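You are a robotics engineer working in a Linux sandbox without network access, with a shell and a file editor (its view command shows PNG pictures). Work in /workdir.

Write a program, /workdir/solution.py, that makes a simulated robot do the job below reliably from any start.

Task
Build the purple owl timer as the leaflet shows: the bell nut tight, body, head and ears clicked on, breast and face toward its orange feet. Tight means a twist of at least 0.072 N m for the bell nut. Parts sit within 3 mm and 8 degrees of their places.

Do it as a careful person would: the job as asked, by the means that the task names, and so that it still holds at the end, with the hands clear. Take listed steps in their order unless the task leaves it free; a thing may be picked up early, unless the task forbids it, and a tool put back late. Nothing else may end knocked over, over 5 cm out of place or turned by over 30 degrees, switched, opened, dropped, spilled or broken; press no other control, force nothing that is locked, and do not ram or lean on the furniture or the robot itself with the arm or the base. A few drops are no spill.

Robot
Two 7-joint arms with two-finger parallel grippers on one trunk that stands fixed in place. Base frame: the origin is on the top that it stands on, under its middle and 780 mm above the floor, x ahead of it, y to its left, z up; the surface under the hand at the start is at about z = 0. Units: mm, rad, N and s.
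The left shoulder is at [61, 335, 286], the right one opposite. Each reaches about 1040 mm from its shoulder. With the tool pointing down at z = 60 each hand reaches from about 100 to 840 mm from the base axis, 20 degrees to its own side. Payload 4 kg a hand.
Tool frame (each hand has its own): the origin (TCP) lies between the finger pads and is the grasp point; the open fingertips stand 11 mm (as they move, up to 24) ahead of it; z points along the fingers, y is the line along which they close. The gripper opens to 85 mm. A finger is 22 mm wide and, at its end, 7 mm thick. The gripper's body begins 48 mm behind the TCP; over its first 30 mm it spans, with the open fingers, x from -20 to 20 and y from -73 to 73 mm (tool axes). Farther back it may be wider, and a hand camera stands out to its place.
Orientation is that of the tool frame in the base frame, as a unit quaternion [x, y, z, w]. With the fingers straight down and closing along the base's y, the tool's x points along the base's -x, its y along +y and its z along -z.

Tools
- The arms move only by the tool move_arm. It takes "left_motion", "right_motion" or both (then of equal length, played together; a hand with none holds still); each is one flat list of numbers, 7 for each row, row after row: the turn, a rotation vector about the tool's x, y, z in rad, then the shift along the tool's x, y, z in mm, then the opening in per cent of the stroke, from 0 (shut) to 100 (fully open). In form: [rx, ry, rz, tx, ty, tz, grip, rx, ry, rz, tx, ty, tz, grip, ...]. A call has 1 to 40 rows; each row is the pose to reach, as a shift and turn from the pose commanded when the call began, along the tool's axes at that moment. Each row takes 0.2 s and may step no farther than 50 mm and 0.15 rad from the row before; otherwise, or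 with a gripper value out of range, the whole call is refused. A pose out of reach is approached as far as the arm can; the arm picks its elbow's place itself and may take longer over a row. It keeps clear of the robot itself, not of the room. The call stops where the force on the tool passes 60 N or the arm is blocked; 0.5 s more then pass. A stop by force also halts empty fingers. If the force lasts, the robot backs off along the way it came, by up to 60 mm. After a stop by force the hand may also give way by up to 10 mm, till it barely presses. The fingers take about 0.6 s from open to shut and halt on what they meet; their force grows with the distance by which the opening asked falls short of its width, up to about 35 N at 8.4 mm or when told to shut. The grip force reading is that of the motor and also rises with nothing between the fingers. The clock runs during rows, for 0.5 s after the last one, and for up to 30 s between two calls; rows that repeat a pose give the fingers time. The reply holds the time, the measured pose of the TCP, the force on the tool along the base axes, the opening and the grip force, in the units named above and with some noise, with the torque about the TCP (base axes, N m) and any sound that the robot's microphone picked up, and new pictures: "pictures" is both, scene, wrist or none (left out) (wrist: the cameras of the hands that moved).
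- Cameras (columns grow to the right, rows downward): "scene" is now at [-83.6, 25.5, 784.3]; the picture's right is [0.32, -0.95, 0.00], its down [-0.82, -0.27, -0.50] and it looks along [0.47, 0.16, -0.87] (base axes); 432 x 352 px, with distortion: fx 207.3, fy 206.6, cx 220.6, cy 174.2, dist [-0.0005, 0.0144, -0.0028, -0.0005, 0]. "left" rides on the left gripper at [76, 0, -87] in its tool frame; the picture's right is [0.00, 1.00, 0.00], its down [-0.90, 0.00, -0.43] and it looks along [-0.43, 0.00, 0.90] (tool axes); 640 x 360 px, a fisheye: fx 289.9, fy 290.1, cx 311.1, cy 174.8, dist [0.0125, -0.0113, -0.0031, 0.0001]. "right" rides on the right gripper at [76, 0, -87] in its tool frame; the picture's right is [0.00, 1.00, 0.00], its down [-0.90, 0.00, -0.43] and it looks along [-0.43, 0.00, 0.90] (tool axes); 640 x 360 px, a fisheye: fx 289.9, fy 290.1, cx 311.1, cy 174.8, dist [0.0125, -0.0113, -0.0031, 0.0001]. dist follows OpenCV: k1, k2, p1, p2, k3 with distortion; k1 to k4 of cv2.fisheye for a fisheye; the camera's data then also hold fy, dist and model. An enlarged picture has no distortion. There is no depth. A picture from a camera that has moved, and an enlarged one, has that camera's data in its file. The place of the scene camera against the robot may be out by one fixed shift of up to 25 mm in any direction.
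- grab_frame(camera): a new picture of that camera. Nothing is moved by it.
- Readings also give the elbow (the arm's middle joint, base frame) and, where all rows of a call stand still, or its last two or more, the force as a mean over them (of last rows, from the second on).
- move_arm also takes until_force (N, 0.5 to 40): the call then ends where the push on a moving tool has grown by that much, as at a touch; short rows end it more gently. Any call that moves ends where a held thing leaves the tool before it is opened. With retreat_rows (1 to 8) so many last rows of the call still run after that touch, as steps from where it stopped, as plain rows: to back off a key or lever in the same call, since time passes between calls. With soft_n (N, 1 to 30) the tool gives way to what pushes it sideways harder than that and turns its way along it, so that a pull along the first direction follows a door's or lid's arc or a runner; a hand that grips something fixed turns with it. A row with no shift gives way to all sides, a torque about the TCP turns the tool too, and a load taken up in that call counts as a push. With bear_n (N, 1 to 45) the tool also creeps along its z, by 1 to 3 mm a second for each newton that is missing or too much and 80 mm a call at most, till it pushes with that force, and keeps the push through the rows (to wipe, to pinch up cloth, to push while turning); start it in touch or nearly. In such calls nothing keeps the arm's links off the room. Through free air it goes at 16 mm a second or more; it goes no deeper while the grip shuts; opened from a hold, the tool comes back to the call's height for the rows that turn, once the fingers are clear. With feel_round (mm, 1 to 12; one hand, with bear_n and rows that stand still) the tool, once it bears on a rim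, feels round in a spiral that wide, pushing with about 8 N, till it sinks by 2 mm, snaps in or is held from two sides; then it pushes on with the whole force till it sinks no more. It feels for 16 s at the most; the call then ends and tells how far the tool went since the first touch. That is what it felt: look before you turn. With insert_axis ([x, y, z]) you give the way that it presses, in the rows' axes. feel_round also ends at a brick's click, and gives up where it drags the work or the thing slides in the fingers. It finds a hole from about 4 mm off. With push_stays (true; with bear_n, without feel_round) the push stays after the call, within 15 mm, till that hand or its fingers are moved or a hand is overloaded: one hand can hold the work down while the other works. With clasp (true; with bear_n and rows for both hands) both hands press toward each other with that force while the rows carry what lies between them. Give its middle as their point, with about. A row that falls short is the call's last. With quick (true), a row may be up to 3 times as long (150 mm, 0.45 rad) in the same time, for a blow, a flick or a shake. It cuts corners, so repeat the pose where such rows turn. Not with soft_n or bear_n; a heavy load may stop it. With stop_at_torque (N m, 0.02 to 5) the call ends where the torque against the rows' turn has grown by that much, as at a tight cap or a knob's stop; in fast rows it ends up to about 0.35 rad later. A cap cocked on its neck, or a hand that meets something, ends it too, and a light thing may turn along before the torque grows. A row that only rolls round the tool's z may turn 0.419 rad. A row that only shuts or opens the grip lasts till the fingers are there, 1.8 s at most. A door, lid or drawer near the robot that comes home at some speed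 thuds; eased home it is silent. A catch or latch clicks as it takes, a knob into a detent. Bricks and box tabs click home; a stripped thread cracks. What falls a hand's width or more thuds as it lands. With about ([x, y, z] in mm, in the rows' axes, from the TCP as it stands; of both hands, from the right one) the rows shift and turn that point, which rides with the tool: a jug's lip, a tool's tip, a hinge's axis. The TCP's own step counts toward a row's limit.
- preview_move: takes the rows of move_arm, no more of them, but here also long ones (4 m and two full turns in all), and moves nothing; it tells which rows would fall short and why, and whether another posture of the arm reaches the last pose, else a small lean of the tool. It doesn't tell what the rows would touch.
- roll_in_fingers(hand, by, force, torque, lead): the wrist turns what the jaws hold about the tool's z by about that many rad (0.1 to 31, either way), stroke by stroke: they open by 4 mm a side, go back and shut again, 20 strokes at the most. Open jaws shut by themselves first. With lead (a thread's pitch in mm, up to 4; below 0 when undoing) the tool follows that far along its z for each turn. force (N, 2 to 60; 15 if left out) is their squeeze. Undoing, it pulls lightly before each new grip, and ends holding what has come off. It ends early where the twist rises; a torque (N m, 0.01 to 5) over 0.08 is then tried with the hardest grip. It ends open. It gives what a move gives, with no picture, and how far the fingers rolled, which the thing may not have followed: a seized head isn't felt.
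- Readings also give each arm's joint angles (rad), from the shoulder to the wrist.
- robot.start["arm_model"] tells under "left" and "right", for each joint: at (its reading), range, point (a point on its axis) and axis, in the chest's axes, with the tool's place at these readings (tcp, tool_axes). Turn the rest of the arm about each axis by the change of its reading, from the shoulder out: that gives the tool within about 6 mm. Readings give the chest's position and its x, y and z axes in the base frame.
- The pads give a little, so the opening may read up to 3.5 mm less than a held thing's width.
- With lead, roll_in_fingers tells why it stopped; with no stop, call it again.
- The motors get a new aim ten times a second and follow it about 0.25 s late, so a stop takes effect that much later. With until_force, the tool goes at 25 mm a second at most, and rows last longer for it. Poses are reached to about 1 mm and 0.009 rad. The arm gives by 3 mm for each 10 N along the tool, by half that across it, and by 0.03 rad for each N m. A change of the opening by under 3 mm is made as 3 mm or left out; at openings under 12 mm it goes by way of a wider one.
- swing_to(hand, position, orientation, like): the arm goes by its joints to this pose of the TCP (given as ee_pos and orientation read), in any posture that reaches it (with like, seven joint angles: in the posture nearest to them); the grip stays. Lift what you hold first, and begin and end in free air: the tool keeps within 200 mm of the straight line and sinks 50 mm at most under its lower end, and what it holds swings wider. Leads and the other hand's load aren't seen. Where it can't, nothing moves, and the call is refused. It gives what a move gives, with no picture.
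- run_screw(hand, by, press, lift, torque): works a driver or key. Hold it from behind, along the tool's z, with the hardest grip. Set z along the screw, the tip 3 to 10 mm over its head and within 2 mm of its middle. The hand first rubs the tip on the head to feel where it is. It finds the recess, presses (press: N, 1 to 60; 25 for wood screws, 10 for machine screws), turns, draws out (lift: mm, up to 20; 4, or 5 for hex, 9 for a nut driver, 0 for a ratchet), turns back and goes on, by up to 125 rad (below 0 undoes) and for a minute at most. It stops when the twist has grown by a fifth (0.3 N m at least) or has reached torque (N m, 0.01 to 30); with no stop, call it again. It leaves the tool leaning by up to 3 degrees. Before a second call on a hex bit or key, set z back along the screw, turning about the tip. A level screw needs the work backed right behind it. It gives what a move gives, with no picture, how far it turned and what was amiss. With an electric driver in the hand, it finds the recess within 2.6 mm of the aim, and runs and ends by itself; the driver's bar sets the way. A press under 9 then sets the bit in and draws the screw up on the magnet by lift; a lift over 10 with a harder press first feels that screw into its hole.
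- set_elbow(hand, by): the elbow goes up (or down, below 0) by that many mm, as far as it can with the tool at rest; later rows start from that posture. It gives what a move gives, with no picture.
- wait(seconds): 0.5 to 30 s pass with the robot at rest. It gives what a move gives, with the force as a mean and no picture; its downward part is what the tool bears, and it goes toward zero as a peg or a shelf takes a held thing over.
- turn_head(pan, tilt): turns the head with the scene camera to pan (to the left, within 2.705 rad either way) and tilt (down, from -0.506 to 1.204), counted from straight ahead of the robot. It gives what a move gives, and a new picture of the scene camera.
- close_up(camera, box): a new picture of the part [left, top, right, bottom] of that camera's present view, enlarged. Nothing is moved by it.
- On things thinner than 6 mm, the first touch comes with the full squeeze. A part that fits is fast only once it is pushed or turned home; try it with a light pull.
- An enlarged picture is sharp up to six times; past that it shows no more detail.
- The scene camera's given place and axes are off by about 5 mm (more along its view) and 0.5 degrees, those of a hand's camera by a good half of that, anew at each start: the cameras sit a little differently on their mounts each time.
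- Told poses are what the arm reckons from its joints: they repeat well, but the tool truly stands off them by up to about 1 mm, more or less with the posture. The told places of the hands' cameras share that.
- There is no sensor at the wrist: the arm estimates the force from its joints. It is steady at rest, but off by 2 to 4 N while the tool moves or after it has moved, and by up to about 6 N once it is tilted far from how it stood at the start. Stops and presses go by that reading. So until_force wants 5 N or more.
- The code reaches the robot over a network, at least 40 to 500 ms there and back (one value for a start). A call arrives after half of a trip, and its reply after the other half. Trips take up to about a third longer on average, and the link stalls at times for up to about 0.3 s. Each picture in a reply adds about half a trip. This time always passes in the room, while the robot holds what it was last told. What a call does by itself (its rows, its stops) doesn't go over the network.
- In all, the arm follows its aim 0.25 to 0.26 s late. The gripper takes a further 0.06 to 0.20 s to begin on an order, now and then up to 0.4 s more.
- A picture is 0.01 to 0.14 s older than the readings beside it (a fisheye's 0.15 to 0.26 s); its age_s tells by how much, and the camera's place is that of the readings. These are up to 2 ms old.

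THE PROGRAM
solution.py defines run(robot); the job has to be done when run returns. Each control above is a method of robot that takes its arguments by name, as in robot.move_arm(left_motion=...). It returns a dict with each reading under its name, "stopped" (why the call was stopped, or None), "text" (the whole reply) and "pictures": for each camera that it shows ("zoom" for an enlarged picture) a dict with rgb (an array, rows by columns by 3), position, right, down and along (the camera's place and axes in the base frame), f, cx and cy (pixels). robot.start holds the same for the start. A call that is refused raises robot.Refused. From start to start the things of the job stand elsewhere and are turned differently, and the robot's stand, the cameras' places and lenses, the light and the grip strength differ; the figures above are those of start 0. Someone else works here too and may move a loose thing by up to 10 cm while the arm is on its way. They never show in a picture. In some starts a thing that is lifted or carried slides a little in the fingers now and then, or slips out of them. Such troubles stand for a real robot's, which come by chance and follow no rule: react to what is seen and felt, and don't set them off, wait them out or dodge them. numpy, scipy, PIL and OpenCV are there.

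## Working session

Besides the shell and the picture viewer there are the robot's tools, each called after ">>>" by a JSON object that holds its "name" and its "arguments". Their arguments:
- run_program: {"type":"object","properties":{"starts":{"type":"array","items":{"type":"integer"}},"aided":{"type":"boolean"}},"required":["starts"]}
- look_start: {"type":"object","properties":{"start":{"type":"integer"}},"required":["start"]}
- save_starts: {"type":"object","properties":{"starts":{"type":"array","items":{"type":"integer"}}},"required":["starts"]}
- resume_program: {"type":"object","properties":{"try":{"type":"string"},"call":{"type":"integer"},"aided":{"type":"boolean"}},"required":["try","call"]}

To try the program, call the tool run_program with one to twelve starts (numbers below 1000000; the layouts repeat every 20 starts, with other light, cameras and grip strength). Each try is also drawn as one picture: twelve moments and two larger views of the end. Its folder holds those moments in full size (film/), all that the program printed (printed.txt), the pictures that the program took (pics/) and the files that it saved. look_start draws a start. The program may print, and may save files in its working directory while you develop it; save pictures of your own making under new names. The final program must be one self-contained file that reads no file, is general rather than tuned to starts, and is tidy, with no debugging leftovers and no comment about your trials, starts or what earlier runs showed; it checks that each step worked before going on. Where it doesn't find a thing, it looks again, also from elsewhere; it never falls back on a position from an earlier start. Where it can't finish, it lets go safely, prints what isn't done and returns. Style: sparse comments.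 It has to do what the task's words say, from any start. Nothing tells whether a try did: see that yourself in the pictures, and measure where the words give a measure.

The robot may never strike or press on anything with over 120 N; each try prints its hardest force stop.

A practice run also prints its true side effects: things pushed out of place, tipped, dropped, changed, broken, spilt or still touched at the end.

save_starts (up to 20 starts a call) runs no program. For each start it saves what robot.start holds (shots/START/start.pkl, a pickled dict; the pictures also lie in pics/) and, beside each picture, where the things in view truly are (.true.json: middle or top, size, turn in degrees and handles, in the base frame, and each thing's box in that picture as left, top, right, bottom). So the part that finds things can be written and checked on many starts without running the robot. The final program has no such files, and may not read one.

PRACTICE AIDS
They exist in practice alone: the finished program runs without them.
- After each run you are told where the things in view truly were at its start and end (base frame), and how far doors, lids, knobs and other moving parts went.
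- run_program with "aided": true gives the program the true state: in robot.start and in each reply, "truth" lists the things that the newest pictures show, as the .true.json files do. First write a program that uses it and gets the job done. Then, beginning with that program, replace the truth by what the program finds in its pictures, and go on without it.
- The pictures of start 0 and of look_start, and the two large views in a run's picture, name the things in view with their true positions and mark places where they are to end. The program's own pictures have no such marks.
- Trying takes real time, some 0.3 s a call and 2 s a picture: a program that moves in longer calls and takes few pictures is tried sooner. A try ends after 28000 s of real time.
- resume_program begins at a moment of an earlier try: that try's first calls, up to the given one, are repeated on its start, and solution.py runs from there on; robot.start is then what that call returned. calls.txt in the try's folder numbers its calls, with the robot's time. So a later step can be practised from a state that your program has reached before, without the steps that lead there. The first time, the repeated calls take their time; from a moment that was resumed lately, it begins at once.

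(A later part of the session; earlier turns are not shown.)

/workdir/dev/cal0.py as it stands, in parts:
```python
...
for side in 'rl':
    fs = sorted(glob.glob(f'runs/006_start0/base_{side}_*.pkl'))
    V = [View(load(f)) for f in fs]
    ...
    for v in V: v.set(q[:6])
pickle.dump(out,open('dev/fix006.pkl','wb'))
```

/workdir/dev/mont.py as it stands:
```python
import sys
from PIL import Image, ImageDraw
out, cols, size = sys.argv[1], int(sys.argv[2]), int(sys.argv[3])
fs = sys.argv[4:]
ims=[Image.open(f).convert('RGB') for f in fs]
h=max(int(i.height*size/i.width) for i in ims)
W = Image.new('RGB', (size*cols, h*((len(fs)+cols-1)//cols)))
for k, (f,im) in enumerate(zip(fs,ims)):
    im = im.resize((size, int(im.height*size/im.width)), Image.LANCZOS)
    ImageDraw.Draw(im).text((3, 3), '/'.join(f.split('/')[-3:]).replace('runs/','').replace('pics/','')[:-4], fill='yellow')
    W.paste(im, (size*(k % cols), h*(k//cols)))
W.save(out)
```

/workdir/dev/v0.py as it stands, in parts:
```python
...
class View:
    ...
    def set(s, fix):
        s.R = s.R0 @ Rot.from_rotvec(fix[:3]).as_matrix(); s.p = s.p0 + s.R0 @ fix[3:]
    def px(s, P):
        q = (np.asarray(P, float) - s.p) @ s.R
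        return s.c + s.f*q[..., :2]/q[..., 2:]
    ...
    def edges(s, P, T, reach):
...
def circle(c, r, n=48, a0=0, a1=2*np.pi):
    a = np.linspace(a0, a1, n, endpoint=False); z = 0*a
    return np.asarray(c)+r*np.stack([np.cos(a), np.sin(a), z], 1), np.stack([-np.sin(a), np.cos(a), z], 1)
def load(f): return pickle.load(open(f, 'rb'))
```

View /workdir/pics/m1.png

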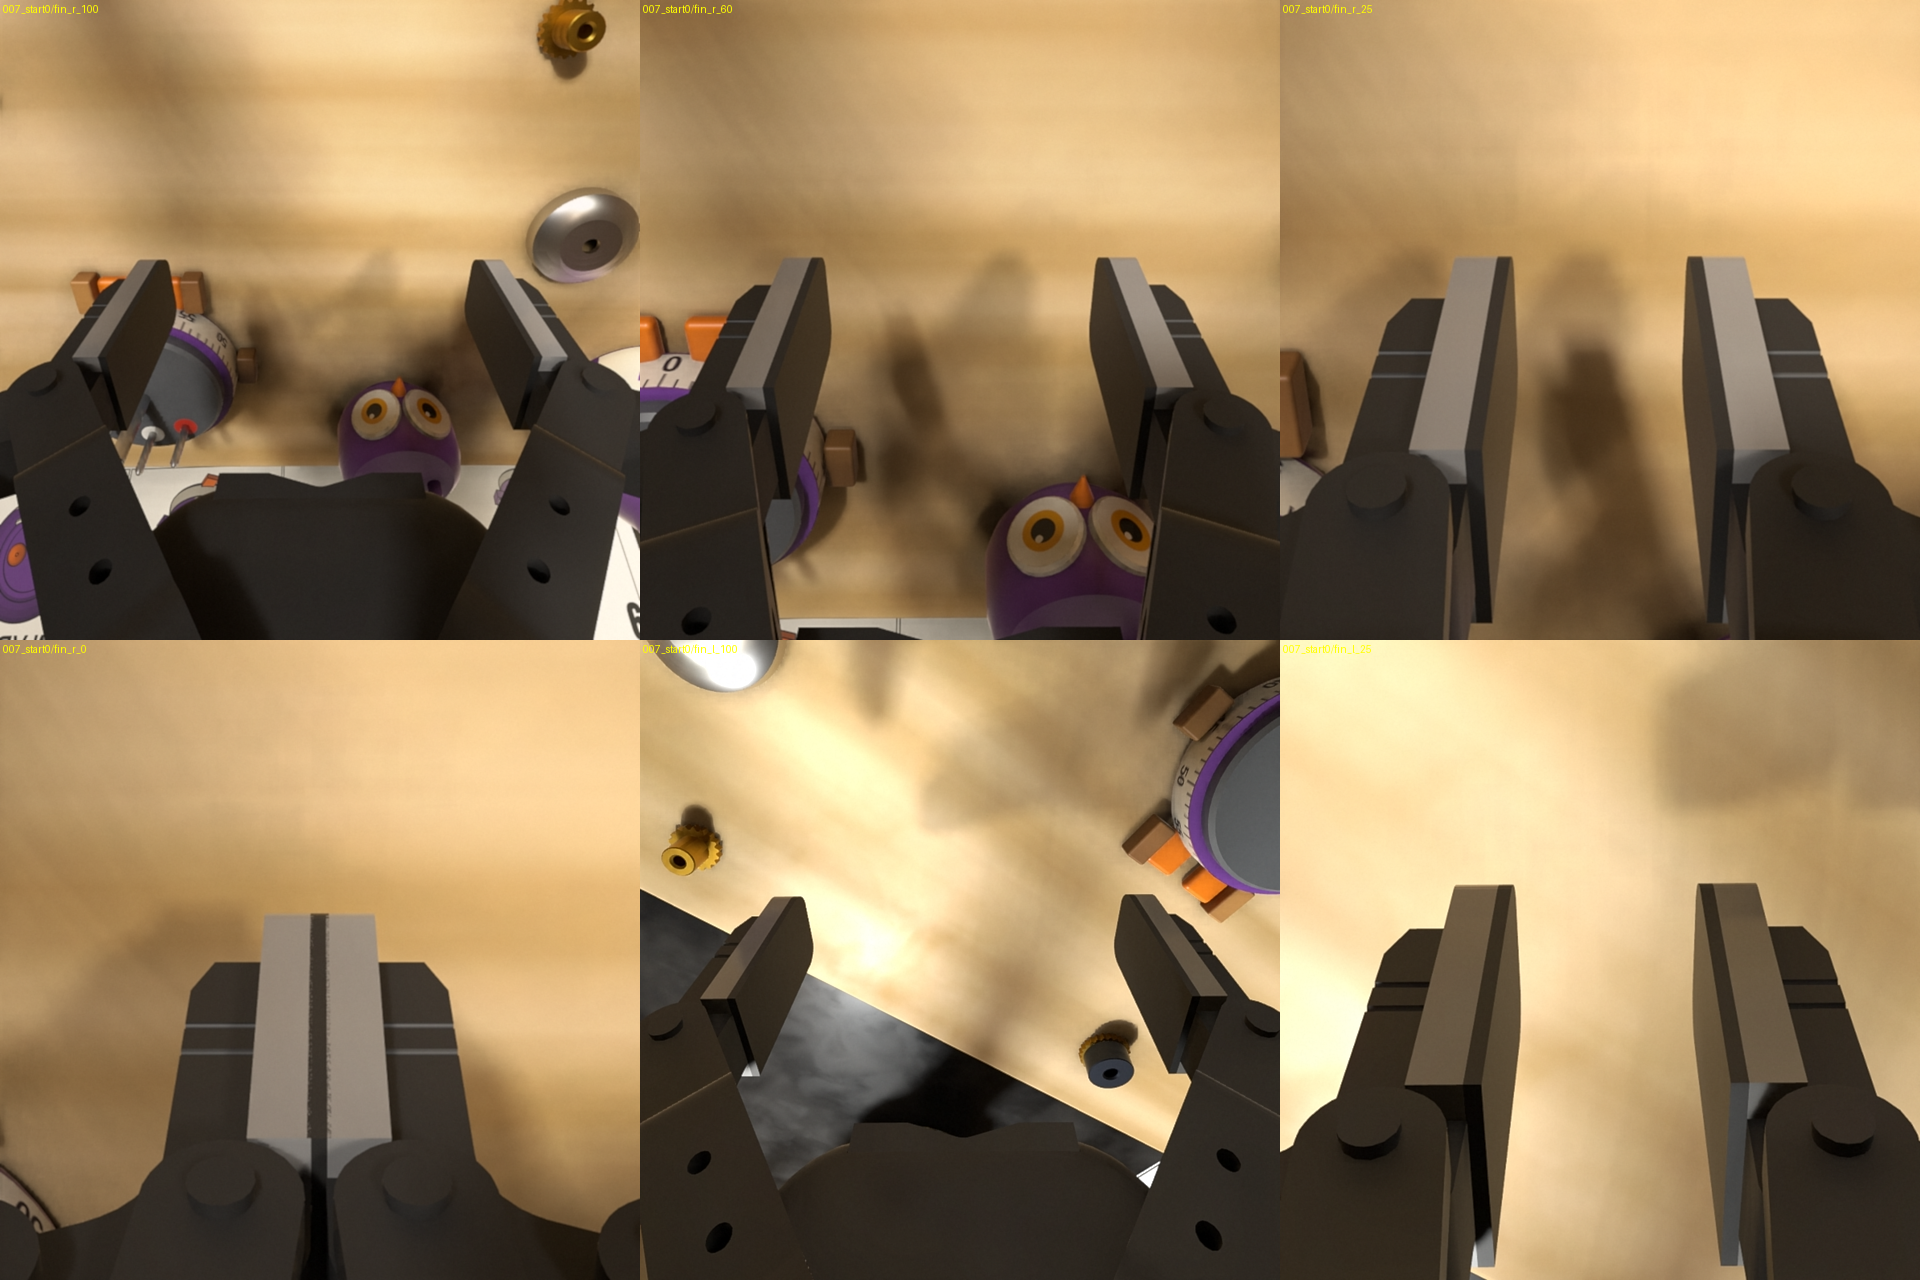

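```bash
cd /workdir; cat > dev/mount.py <<'E'
import sys; sys.path.insert(0,'dev')
from v0 import *
np.set_printoptions(precision=4, suppress=True, linewidth=150)
for side in 'rl':
    a=[]
    for f in sorted(glob.glob(f'runs/006_start0/*_{side}_*.pkl')):
        p=load(f); v=View(p)
        a.append(np.r_[p['R'].T@(v.p0-p['tcp']), Rot.from_matrix(p['R'].T@v.R0).as_rotvec()])
    a=np.array(a); print(side,a.mean(0),a.std(0)); print(Rot.from_rotvec(a.mean(0)[3:]).as_matrix())
for s in range(20):
    st=load(f'shots/{s}/start.pkl')
    o=[]
    for side in ('left','right'):
        R=Rot.from_quat(st[side+'_orientation']).as_matrix(); p=st['pictures'][side]
        o+=list(np.round(R.T@(p['position']-st[side+'_ee_pos']),1))+list(np.round(R.T@p['along'],3))+[p['f'],p['cx'],p['cy']]
    print(s,np.array(o))
E
python3 dev/mount.py
```

```text
r [ 76.2099   0.014  -87.64    -0.3488  -0.3488   1.5424] [0.3514 0.3798 0.2141 0.0012 0.0009 0.0009]
[[ 0.0001 -0.9027 -0.4302]
 [ 1.      0.0001  0.    ]
 [ 0.     -0.4302  0.9027]]
l [ 76.1042   0.09   -85.6021  -0.3491  -0.3493   1.5424] [0.3306 0.1904 0.1415 0.0008 0.001  0.0007]
[[ 0.     -0.9025 -0.4307]
 [ 1.      0.0001 -0.0001]
 [ 0.0002 -0.4307  0.9025]]
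0 [ 76.6    -0.3   -85.6    -0.43    0.      0.903 289.9   311.1   174.8    76.5     0.1   -87.4    -0.429   0.      0.903 289.9   311.1   174.8  ]
1 [ 76.1    -0.2   -85.6    -0.43   -0.      0.903 289.9   311.1   174.8    76.6    -0.2   -87.9    -0.43   -0.001   0.903 289.9   311.1   174.8  ]
2 [ 76.2     0.4   -85.4    -0.43   -0.      0.903 289.9   311.1   174.8    75.8     0.1   -87.7    -0.43    0.001   0.903 289.9   311.1   174.8  ]
3 [ 76.9    -0.2   -85.6    -0.431  -0.      0.902 289.9   311.1   174.8    76.3     0.2   -88.1    -0.43   -0.001   0.903 289.9   311.1   174.8  ]
4 [ 76.7     0.    -85.5    -0.429  -0.001   0.903 289.9   311.1   174.8    76.6     0.4   -87.6    -0.43    0.      0.903 289.9   311.1   174.8  ]
5 [ 76.3     0.1   -86.     -0.429   0.001   0.903 289.9   311.1   174.8    76.3     0.1   -87.5    -0.43   -0.      0.903 289.9   311.1   174.8  ]
6 [ 76.4     0.    -85.5    -0.431   0.001   0.902 289.9   311.1   174.8    76.2     0.3   -87.7    -0.431  -0.001   0.902 289.9   311.1   174.8  ]
7 [ 76.6     0.2   -85.4    -0.431  -0.001   0.902 289.9   311.1   174.8    75.8    -0.1   -87.7    -0.431  -0.001   0.903 289.9   311.1   174.8  ]
8 [ 76.2    -0.3   -85.7    -0.429  -0.001   0.903 289.9   311.1   174.8    76.7     0.1   -87.5    -0.429  -0.001   0.903 289.9   311.1   174.8  ]
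9 [ 76.      0.1   -85.7    -0.43    0.      0.903 289.9   311.1   174.8    76.3    -0.4   -87.7    -0.43    0.001   0.903 289.9   311.1   174.8  ]
10 [ 76.4     0.3   -86.     -0.43   -0.002   0.903 289.9   311.1   174.8    76.3     0.1   -87.7    -0.431  -0.001   0.902 289.9   311.1   174.8  ]
11 [ 75.7    -0.1   -85.8    -0.429   0.001   0.903 289.9   311.1   174.8    76.3     0.    -87.9    -0.43   -0.001   0.903 289.9   311.1   174.8  ]
12 [ 76.2     0.    -85.3    -0.431  -0.      0.902 289.9   311.1   174.8    76.2    -0.2   -88.     -0.429   0.001   0.903 289.9   311.1   174.8  ]
13 [ 76.3    -0.3   -85.6    -0.432   0.      0.902 289.9   311.1   174.8    76.7    -0.4   -87.4    -0.432   0.001   0.902 289.9   311.1   174.8  ]
14 [ 76.3     0.2   -85.9    -0.431   0.001   0.902 289.9   311.1   174.8    76.1    -0.3   -87.9    -0.43    0.002   0.903 289.9   311.1   174.8  ]
15 [ 76.7     0.    -85.9    -0.431  -0.001   0.903 289.9   311.1   174.8    76.2     0.2   -87.8    -0.43    0.      0.903 289.9   311.1   174.8  ]
16 [ 76.1     0.    -85.5    -0.431   0.      0.902 289.9   311.1   174.8    76.5     0.3   -87.7    -0.431   0.      0.902 289.9   311.1   174.8  ]
17 [ 76.4    -0.2   -85.5    -0.431   0.002   0.903 289.9   311.1   174.8    76.4     0.1   -88.1    -0.432   0.001   0.902 289.9   311.1   174.8  ]
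18 [ 76.2    -0.    -85.4    -0.431   0.      0.903 289.9   311.1   174.8    76.2    -0.1   -87.9    -0.43    0.001   0.903 289.9   311.1   174.8  ]
19 [ 76.     -0.2   -85.7    -0.43   -0.002   0.903 289.9   311.1   174.8    76.4    -0.3   -87.8    -0.43   -0.      0.903 289.9   311.1   174.8  ]
```

```bash
cd /workdir; cat > dev/fing.py <<'E'
import sys; sys.path.insert(0,'dev')
from v0 import *
np.set_printoptions(precision=3, suppress=True, linewidth=150)
t=np.arcsin(0.4305)
M=np.array([[0,-np.cos(t),-np.sin(t)],[1,0,0],[0,-np.sin(t),np.cos(t)]])
MP={'r':np.array([76.3,0,-87.7]),'l':np.array([76.3,0,-85.6])}
def tip(w): return 10.9+np.sqrt(57.15**2-(w/2-5.7)**2)-43.72
def seg(a,b,n):
    a,b=np.array(a,float),np.array(b,float); s=(np.arange(n)+.5)/n
    return a+s[:,None]*(b-a), np.tile((b-a)/np.linalg.norm(b-a),(n,1))
def fingers(w,g):
    half,thick,rub,length,rr,dw=g; e=tip(w); L=[]
    for s in (-1,1):
        y=s*(w/2+dw)
        L+=[seg([half,y+s*thick,e-5],[half,y+s*thick,e-34],12),seg([half,y+s*rub,e-5],[half,y+s*rub,e-34],12),
            seg([half-5,y,e],[-half+5,y,e],10),seg([-half,y,e-5],[-half,y,e-20],10),
            seg([half,y+s*2,e-length],[half,y+s*6,e-length],5),seg([half-rr,y+s*1.2,e-rr],[half-rr,y+s*6,e-rr],8)]
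    return np.concatenate([l[0] for l in L]),np.concatenate([l[1] for l in L])
def toolview(f,side):
    p=dict(load(f)); p['position']=MP[side]; p['right'],p['down'],p['along']=M.T; return View(p)
if __name__=='__main__':
    fix0=load('dev/fix006.pkl')
    for side,init in (('r',[0,0,0,1.3,0.8,1]),('l',[0.003,0,0,-0.5,3.6,0])):
        V=[toolview(f'runs/007_start0/fin_{side}_{g}.pkl',side) for g in (100,60,25)]
        q=np.r_[init,11,7,1.5,37.5,1.0,0]
        for reach in (14,10,6,4,3,2):
            E=[]
            for v in V: v.set(q[:6]); E.append(v.edges(*fingers(v.pic['w'],q[6:]),reach))
            def res(q):
                r=[]
                for v,(u,n,w) in zip(V,E):
                    v.set(q[:6]); r.append(((v.px(fingers(v.pic['w'],q[6:])[0])-u)*n).sum(1)*w)
                return np.concatenate(r+[q[:3]/0.01,q[3:6]/5,(q[6:]-[11,7,1.5,37.5,1,0])*reach/10])
            s=least_squares(res,q,loss='cauchy',f_scale=reach/4); q=s.x
        print(side,q,np.median(abs(s.fun)))
        for v in V:
            im=v.rgb[...,::-1].copy(); v.set(q[:6])
            for u in v.px(fingers(v.pic['w'],q[6:])[0]): cv2.circle(im,tuple(np.round(u*16).astype(int)),20,(0,255,0),-1,cv2.LINE_AA,4)
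            cv2.imwrite(f'pics/f_{side}_{int(v.pic["w"])}.png',im)
E
python3 dev/fing.py; python3 dev/mont.py pics/m1.png 3 640 pics/f_*.png
```

```text
r [-0.     0.004 -0.001  0.127  0.369 -1.014 10.85   6.628  1.512 37.968  1.248  0.025] 0.20193667256853443
l [-0.    -0.002  0.007  0.207  3.238  2.103 10.845  6.599  1.546 37.253  1.291  0.082] 0.13051306660036163
```

View /workdir/pics/m1.png

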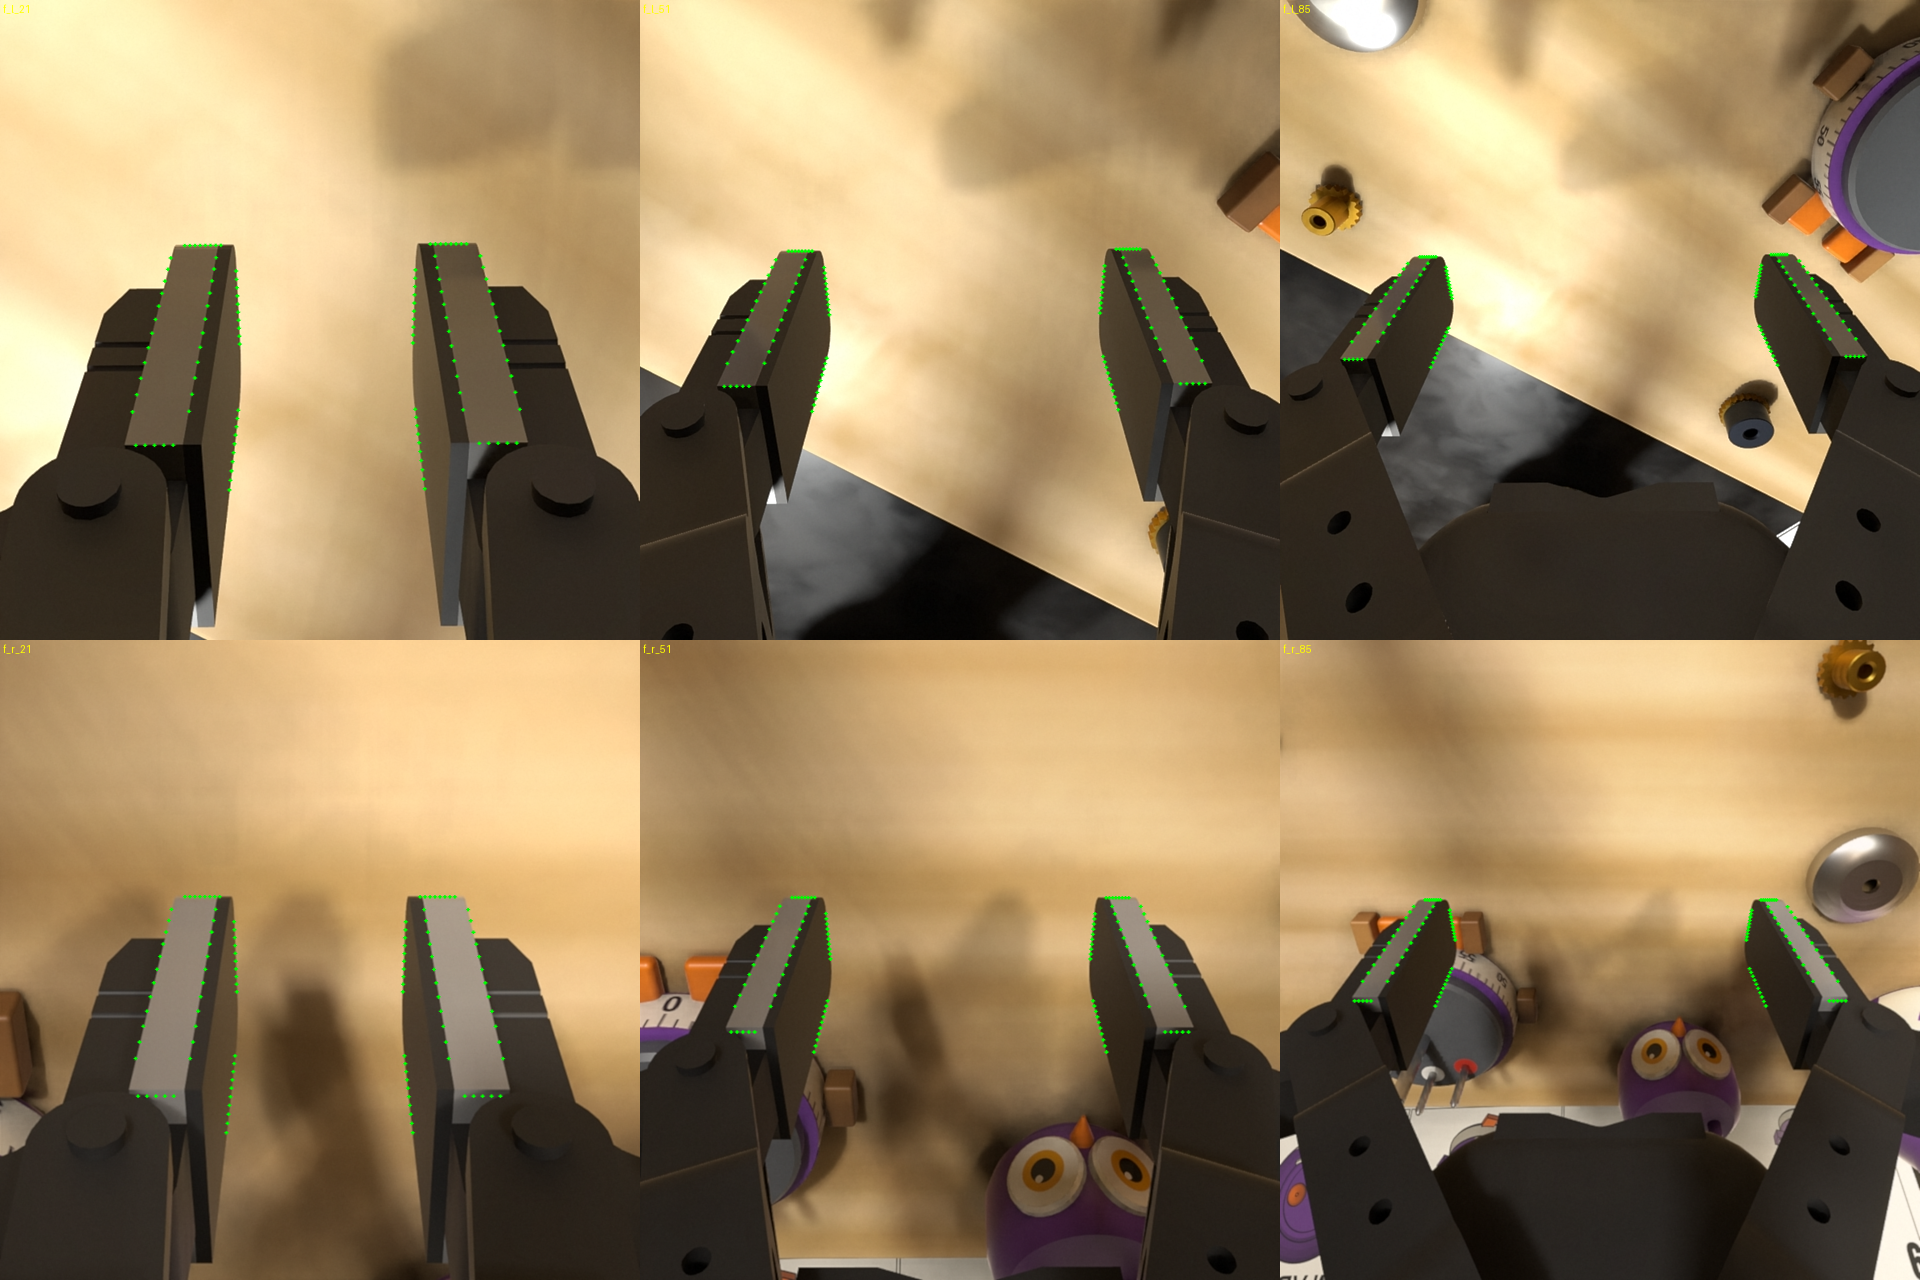

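```bash
cd /workdir; cat > dev/cal1.py <<'E'
import sys; sys.path.insert(0,'dev')
from fing import *
out={}
g=np.array([10.85,6.6,1.53,37.25,1.27,0.05])
for side,init in (('r',[0,0.004,-0.001,.127,.369,-1.014]),('l',[0,-.002,.007,.207,3.238,2.103])):
    F=[toolview(f'runs/007_start0/fin_{side}_{k}.pkl',side) for k in (100,60,25)]
    fs = sorted(glob.glob(f'runs/006_start0/base_{side}_*.pkl')); V=[View(load(f)) for f in fs]
    for wf in (1000,1):
        q=np.r_[init,363.5,77.8,368.4,61.7,360,45,58.5,5.2]
        def model(q):
            cs=[circle([q[6+2*i],q[7+2*i],q[12]],q[13]) for i in range(3)]
            return np.concatenate([c[0] for c in cs]),np.concatenate([c[1] for c in cs])
        for reach in (6,4,3,2):
            for v in F+V: v.set(q[:6])
            EF=[v.edges(*fingers(v.pic['w'],g),reach) for v in F]; E=[v.edges(*model(q),reach) for v in V]
            def res(q):
                r=[]; P=model(q)[0]
                for v in F+V: v.set(q[:6])
                for v,(u,n,w) in zip(F,EF): r.append(((v.px(fingers(v.pic['w'],g)[0])-u)*n).sum(1)*w)
                for v,(u,n,w) in zip(V,E): r.append(((v.px(P)-u)*n).sum(1)*w*0.5)
                return np.concatenate(r+[(q[:6]-init)*[100,100,100,1,1,1]*(wf-1)])
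            q=least_squares(res,q,loss='soft_l1',f_scale=0.3).x
        print(side,wf,q[:3]*1000,q[3:])
        P,T=model(q); D=[]
        for f,v in zip(fs,V):
            v.set(q[:6]); u,n,w=v.edges(P,T,3)
            D.append(least_squares(lambda d:((v.px(P+[d[0],d[1],0])-u)*n).sum(1)*w,[0,0],loss='cauchy',f_scale=0.7).x)
        print(np.array(D).T)
    out[side]=q[:6]
pickle.dump(out,open('dev/fix006.pkl','wb'))
E
python3 dev/cal1.py
```

```text
r 1000 [-0.607  3.875 -1.   ] [  0.127   0.369  -1.014 363.006  78.099 367.845  62.437 359.54   45.458  58.778   5.178]
[[-0.053  0.158  0.22   0.061  0.082 -0.31  -0.276  0.729 -0.233]
 [ 0.106 -0.085 -0.097  0.012  0.128 -0.194 -0.254  0.39  -0.1  ]]
r 1 [-3.418  3.901 -1.125] [  0.09    0.054  -1.125 362.976  78.029 367.83   62.412 359.574  45.486  59.476   5.173]
[[-0.099  0.132  0.157 -0.007  0.022 -0.062 -0.305  0.411 -0.006]
 [ 0.171 -0.032 -0.073  0.076 -0.065 -0.207 -0.247  0.403  0.08 ]]
l 1000 [ 0.001 -1.998  6.999] [  0.207   3.238   2.103 363.438  77.229 368.324  61.583 359.997  44.629  58.321   5.184]
[[-0.034  0.267 -0.143 -0.098  0.045  0.26   0.025 -0.023]
 [-0.012  0.069 -0.202 -0.107  0.321  0.23  -0.073 -0.051]]
l 1 [ 1.992 -2.356  6.386] [  0.271   3.477   2.218 363.484  77.342 368.375  61.642 360.046  44.635  57.802   5.195]
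[[ 0.006  0.19  -0.19  -0.095  0.042  0.262  0.008 -0.048]
 [ 0.05   0.024 -0.199 -0.124  0.121  0.161  0.042 -0.165]]
```

```bash
cd /workdir; cat > dev/geo.py <<'E'
import sys; sys.path.insert(0,'dev')
from v0 import *
np.set_printoptions(precision=2, suppress=True, linewidth=170)
FIX=load('dev/fix006.pkl')
def views(name):
    fs=sorted(glob.glob(f'runs/006_start0/{name}_?_*.pkl')); V=[]
    for f in fs:
        V.append(View(load(f),FIX[f.split('/')[-1].split('_')[1]])); V[-1].side=f.split('/')[-1].split('_')[1]
    for f in sorted(glob.glob(f'runs/005_start0/{name}_?.pkl')):
        s='r' if f[-5] in 'ab' else 'l'
        V.append(View(load(f),FIX[s])); V[-1].side=s
    return V
def side_view(v,c,zr,half,k=10):
    # metric picture on the upright plane through the axis
    d=np.r_[c,0]-v.p; d[2]=0; d/=np.linalg.norm(d); e=np.array([d[1],-d[0],0])
    u,z=np.meshgrid(np.arange(-half,half,1/k),np.arange(zr[1],zr[0],-1/k))
    q=v.px(np.r_[c,36]+u[...,None]*e+z[...,None]*[0,0,1]).astype(np.float32)
    im=cv2.remap(v.rgb,q[...,0],q[...,1],cv2.INTER_CUBIC)[...,::-1].copy()
    return grid(im,k,half,zr[1])
def grid(im,k,x0,z1):
    o=im.copy()
    for x in range(-100,100,5):
        X=int((x+x0)*k); cv2.line(o,(X,0),(X,9999),(0,255,0) if x%10==0 else (255,255,0),1)
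        Y=int((z1-x)*k); cv2.line(o,(0,Y),(9999,Y),(0,255,0) if x%10==0 else (255,255,0),1)
    im=cv2.addWeighted(im,.7,o,.3,0)
    for x in range(-100,100,10):
        cv2.putText(im,str(x),(int((x+x0)*k)+2,12),0,.4,(255,255,255)); cv2.putText(im,str(x),(2,int((z1-x)*k)-2),0,.4,(255,255,255))
    return im
def inside(prof,r,z):
    return cv2_in(prof,r,z)
def cv2_in(prof,r,z):
    p=np.array(prof,float); q=np.roll(p,-1,0); c=np.zeros(r.shape,bool)
    for (r0,z0),(r1,z1) in zip(p,q):
        if z0!=z1: c^=((z0>z)!=(z1>z))&(r<r0+(z-z0)*(r1-r0)/(z1-z0))
    return c
def samples(prof,rings,sils,eye,c,n=60):
    e=eye-c; Ps,Ts=[],[]
    for i in rings:
        P,T=circle([0,0,prof[i][1]],prof[i][0],n); Ps.append(P); Ts.append(T)
    for i in sils:
        (r0,z0),(r1,z1)=prof[i],prof[i+1]; s=np.linspace(.15,.85,6); r=r0+s*(r1-r0); z=z0+s*(z1-z0)
        cs=(r+(r1-r0)/(z1-z0)*(e[2]-z))/np.hypot(e[0],e[1]); ok=abs(cs)<0.98
        for sg in (1,-1):
            a=np.arctan2(e[1],e[0])+sg*np.arccos(np.clip(cs,-1,1))
            P=np.stack([r*np.cos(a),r*np.sin(a),z],1); P[~ok]=[0,0,-50]
            Ps.append(P); Ts.append(np.stack([-np.sin(a),np.cos(a),0*a],1)*0+np.stack([(r1-r0)*np.cos(a),(r1-r0)*np.sin(a),(z1-z0)+0*a],1))
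    P=np.concatenate(Ps); T=np.concatenate(Ts); T/=np.linalg.norm(T,axis=1,keepdims=True)
    return P+c,T
def visible(prof,P,eye,c):
    d=eye-P; d/=np.linalg.norm(d,axis=1,keepdims=True)
    Q=(P-c)[:,None]+d[:,None]*np.r_[0.4,1:60:1.][None,:,None]
    return (cv2_in(prof,np.hypot(Q[...,0],Q[...,1]),Q[...,2]).sum(1)<1)&(P[:,2]>c[2]-1)
def fit(name,c,make,p0,rings,sils,reaches=(8,5,3,2,2),crop=160,skip=()):
    V=[v for i,v in enumerate(views(name)) if i not in skip]; n=len(V); p0=np.array(p0,float)
    q=np.r_[p0,np.zeros(2*n),0,0]; c=np.r_[c,36.]
    k=len(p0)
    cen=lambda q,i: c+np.r_[q[k+2*i:k+2*i+2]+q[-2:],0]
    for reach in reaches:
        E=[]
        for i,v in enumerate(V):
            P,T=samples(make(*q[:k]),rings,sils,v.p,cen(q,i)); m=visible(make(*q[:k]),P,v.p,cen(q,i))
            u=v.px(P); m&=(u>3).all(1)&(u<636).all(1)
            E.append((m,)+v.edges(P[m],T[m],reach) if m.any() else None)
        def res(q):
            r=[]
            for i,(v,e) in enumerate(zip(V,E)):
                if e is None: continue
                m,u,nn,w=e; r.append(((v.px(samples(make(*q[:k]),rings,sils,v.p,cen(q,i))[0][m])-u)*nn).sum(1)*w)
            return np.concatenate(r+[(q[:k]-p0)*reach**2/8,q[k:-2]*10])
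        s=least_squares(res,q,loss='soft_l1',f_scale=0.4); q=s.x
    print(name,'p',q[:k],'c',c[:2]+q[-2:],'med',np.median(abs(s.fun)).round(2),'d',q[k:-2])
    ims=[]
    for i,v in enumerate(V):
        P,T=samples(make(*q[:k]),rings,sils,v.p,cen(q,i)); m=visible(make(*q[:k]),P,v.p,cen(q,i)); u=v.px(P[m])
        if not m.any(): continue
        c0=(u.max(0)+u.min(0))/2; h=(u.max(0)-u.min(0)).max()*.6; sc=200/h
        im=cv2.warpAffine(v.rgb[...,::-1],np.array([[sc,0,200-c0[0]*sc],[0,sc,200-c0[1]*sc]]),(400,400),flags=cv2.INTER_CUBIC)
        for x in (u-c0)*sc+200: cv2.circle(im,tuple(np.round(x*16).astype(int)),14,(0,255,0),-1,cv2.LINE_AA,4)
        ims.append(im)
    ims=(ims+[np.zeros((400,400,3),np.uint8)]*5)[:5]
    return np.hstack(ims)
if __name__=='__main__':
    rows=[]
    gear=lambda rh,h,ch,ri,rc,zt,rt:[(ri,0),(rt,0),(rt,zt),(rh,zt),(rh,h-ch),(rh-ch,h),(rc,h),(ri,h-(rc-ri))]
    rows.append(fit('white',[194.6,276.8],gear,[5.7,13,.5,2.1,3.1,3.5,8],[3,4,6,7],[3]))
    rows.append(fit('gold',[194.6,221.8],gear,[5.7,13,.5,2.1,3.1,3.5,9],[3,4,6,7],[3]))
    rows.append(fit('barrel',[204.6,11.8],gear,[11,13,.5,3.4,4.4,3,12],[3,4,6,7],[3]))
    bell=lambda r,h1,rt,h,ri:[(ri,h-1.5),(r-2,0),(r,0),(r,h1),((r+rt)/2+1,(h1+h)/2+.6),(rt,h),(ri,h)]
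    rows.append(fit('bell',[274.6,246.8],bell,[21.5,5,12,10,3.5],[2,3,5,6],[2]))
    cv2.imwrite('pics/m1.png',np.vstack(rows))
E
time python3 dev/geo.py
```

```text
white p [ 5.98 13.78 -0.34  2.17  2.17  4.54  8.  ] c [194.32 276.85] med 0.3 d [ 0.   -0.03  0.15 -0.02 -0.19  0.19]
gold p [ 6.01 11.91 -0.35  2.21  2.21  3.27  9.  ] c [195.38 222.75] med 0.51 d [-0.15 -0.03 -0.   -0.02  0.22  0.54]
barrel p [10.9  13.81  0.56  3.4   4.25  4.06 12.  ] c [204.48  11.92] med 0.39 d [ 0.15  0.39 -0.06 -0.19  0.06 -0.06 -0.9   0.06]
bell p [20.82  6.79 11.88 10.83  3.33] c [274.6  246.93] med 0.25 d [ 1.13  0.02  0.95 -0.67 -0.    0.23 -0.2   0.03 -0.74 -1.61]
real	0m5.380s
user	0m9.279s
sys	0m0.175s
```

View /workdir/pics/m1.png

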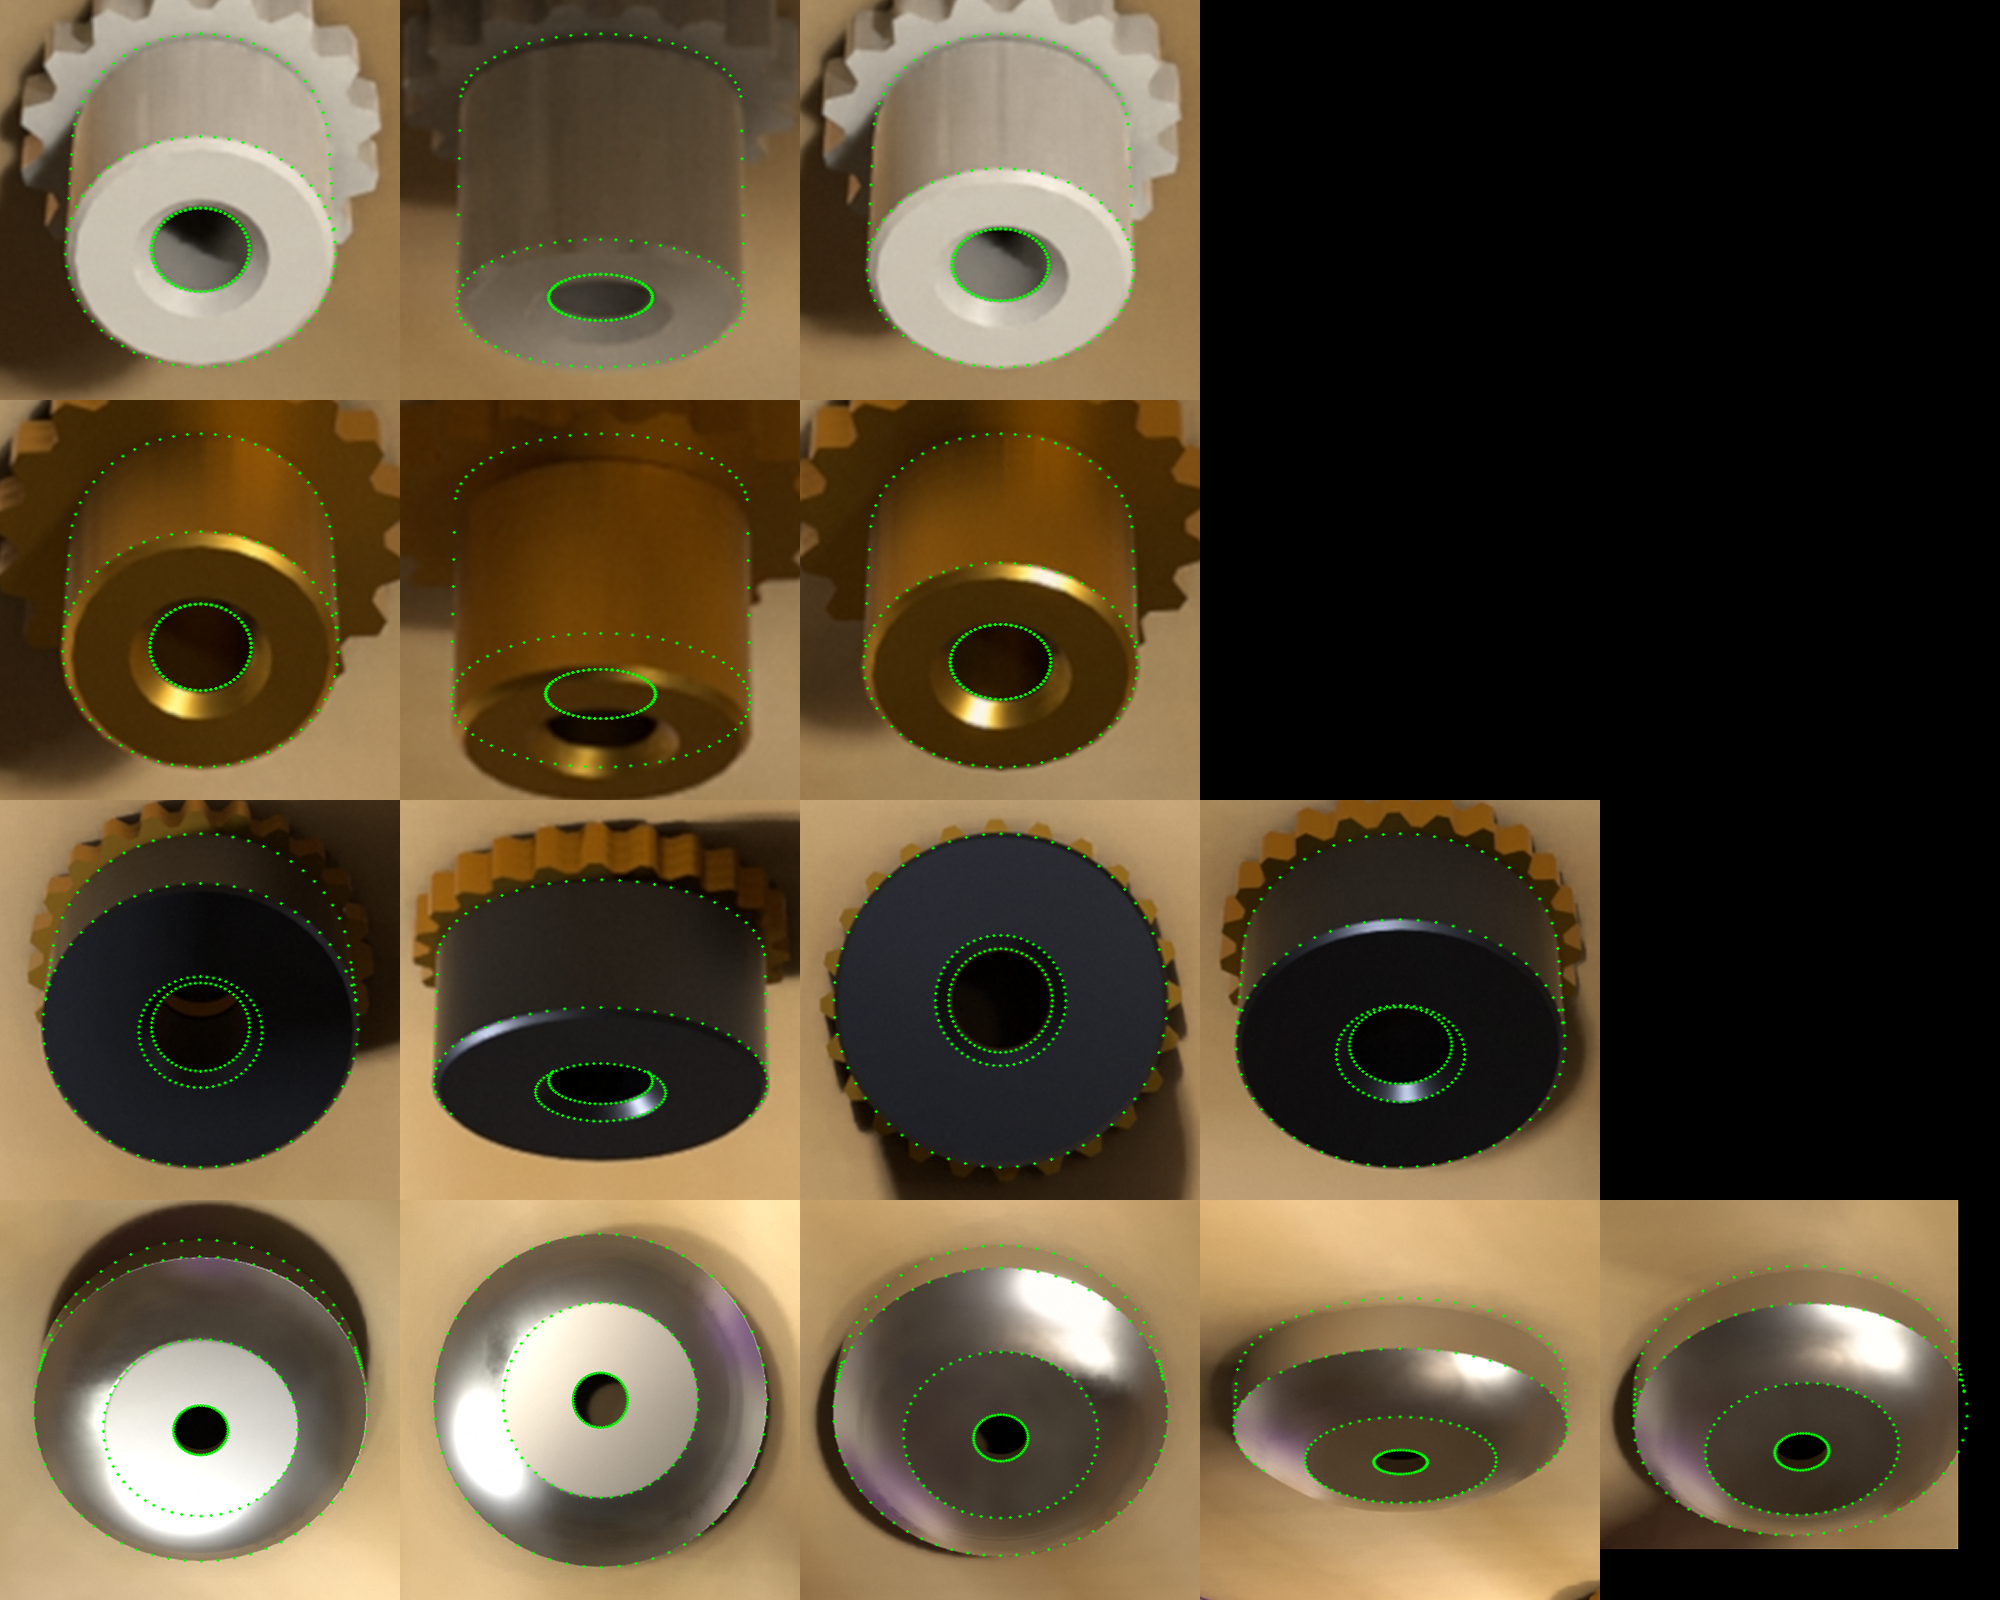

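```bash
cd /workdir; python3 - <<'E'
s=open('dev/geo.py').read()
s=s.replace("    for reach in reaches:\n        E=[]","""    for i,v in enumerate(V):
        best=(-1,0,0); P,T=samples(make(*p0),rings,sils,v.p,c); m=visible(make(*p0),P,v.p,c); P,T=P[m],T[m]
        gx=cv2.Sobel(cv2.GaussianBlur(v.feat,(0,0),1.5),-1,1,0)/8; gy=cv2.Sobel(cv2.GaussianBlur(v.feat,(0,0),1.5),-1,0,1)/8
        t=v.px(P+.05*T)-v.px(P); t/=np.linalg.norm(t,axis=1,keepdims=True)
        for dx in np.arange(-3,3,.2):
            for dy in np.arange(-3,3,.2):
                u=np.clip(v.px(P+[dx,dy,0]).round().astype(int),0,639)
                g=np.linalg.norm(gx[u[:,1],u[:,0]]*t[:,1:]-gy[u[:,1],u[:,0]]*t[:,:1],axis=1)
                best=max(best,((g/(g+.02)).mean(),dx,dy))
        q[k+2*i:k+2*i+2]=best[1:]
    for reach in reaches:
        E=[]""").replace("q[k:-2]*10","q[k:-2]*.3").replace("reaches=(8,5,3,2,2)","reaches=(4,3,2,2)")
s=s[:s.index("if __name__")]
open('dev/geo.py','w').write(s)
E
cat > dev/g1.py <<'E'
from geo import *
rows=[]
gear=lambda rh,ch,ri,rc,zt:[(ri,0),(rh+1.5,0),(rh+1.5,zt),(rh,zt),(rh,13-ch),(rh-ch,13),(rc,13),(ri,13-(rc-ri))]
fit('gold',[194.6,221.8],gear,[6,.5,2.2,3.2,3.5],[3,4,6,7],[3])
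fit('barrel',[204.6,11.8],gear,[11,.5,3.4,4.3,3.2],[3,4,6,7],[3])
bell=lambda r,h1,rt,ri:[(ri,8.5),(r-2,0),(r,0),(r,h1),((r+rt)/2+1,(h1+10)/2+.6),(rt,10),(ri,10)]
fit('bell',[274.6,246.8],bell,[21,6,12,3.35],[2,3,5,6],[2])
nut=lambda r,ch,ri,rc:[(ri,0),(r,0),(r,11-ch),(r-ch,11),(rc,11),(ri,11-(rc-ri))]
rows.append(fit('nut',[274.6,326.8],nut,[8.8,.4,3,4.3],[1,2,4,5],[1],skip=[4]))
ear=lambda r,h,r2,r3,rt:[(0,0),(r,0),(r,h),(r2,11),(r3,15),(rt,20),(0,20)]
rows.append(fit('ear',[304.6,-43.2],ear,[6.6,7,6,4,1],[1,2,5],[1,2,3,4]))
hub=lambda r,ch,ri,rc:[(ri,0),(r,0),(r,12-ch),(r-ch,12),(rc,12),(ri,12-(rc-ri))]
rows.append(fit('bridge',[205.5,-72.5],hub,[8.5,.5,3.4,4.6],[1,2,4,5],[1]))
base=lambda r,h,rp,hp,rt,z,r1,r2,z2:[(0,0),(r,0),(r,h),(rp,h),(rp,hp),(rt,z),(r1,z),(r1,z2),(r2,60),(0,60)]
rows.append(fit('base',[344.6,61.8],base,[38,16,34,20.5,33,22,3,2,58.5],[2,3,4,5,8],[1,6],skip=[0,1,2,3,5,7,9,10,11,12,13,14,16,17,18,19]))
cv2.imwrite('pics/m1.png',np.vstack(rows))
ims=[]
for n,c,zr,h,k in (('body',[374.6,296.8],(-20,80),55,6),('head',[379.6,175.8],(-15,60),41.25,8),('wing',[384.6,-33.2],(-5,55),33,10)):
    for v in views(n):
        if abs(v.R[2,2])<0.7: ims.append(side_view(v,c,zr,h,k)[:600,:660])
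ims=(ims+[ims[0]*0]*6)[:6]
cv2.imwrite('pics/m2.png',np.vstack([np.hstack(ims[:3]),np.hstack(ims[3:])]))
E
python3 dev/g1.py
```

```text
gold p [5.98 0.62 2.18 3.1  3.24] c [195.72 223.47] med 0.38 d [-0.52 -0.81  0.76  1.34 -0.18 -0.26]
barrel p [10.97  0.57  3.42  4.28  3.15] c [204.48  11.57] med 0.36 d [ 0.16  0.34 -0.05 -1.48  0.08  0.29 -0.18  0.4 ]
bell p [20.95  5.92 11.95  3.35] c [275.06 246.97] med 0.3 d [ 0.33 -0.22  0.48 -0.71 -0.22  0.63  0.16  1.41 -0.85 -0.82]
nut p [8.8  0.48 3.21 4.08] c [275.5  327.31] med 0.72 d [-0.49 -0.98 -0.25 -1.36  0.37  0.92  0.36  1.47]
ear p [6.94 7.48 6.11 4.11 0.96] c [304.44 -43.4 ] med 0.36 d [-0.21  0.36 -0.   -1.34 -0.49  0.17  0.77  0.46]
bridge p [8.47 0.63 3.39 4.67] c [204.66 -73.22] med 0.35 d [-0.19  0.08 -0.32 -1.46 -0.26  0.22  0.91  0.81]
base p [38.09 16.13 33.96 20.69 33.97 20.68  2.96  1.98 58.5 ] c [345.07  62.  ] med 0.42 d [-0.13 -0.51 -0.14 -0.56 -1.02 -0.01  1.1   0.62  0.24  0.47]
```

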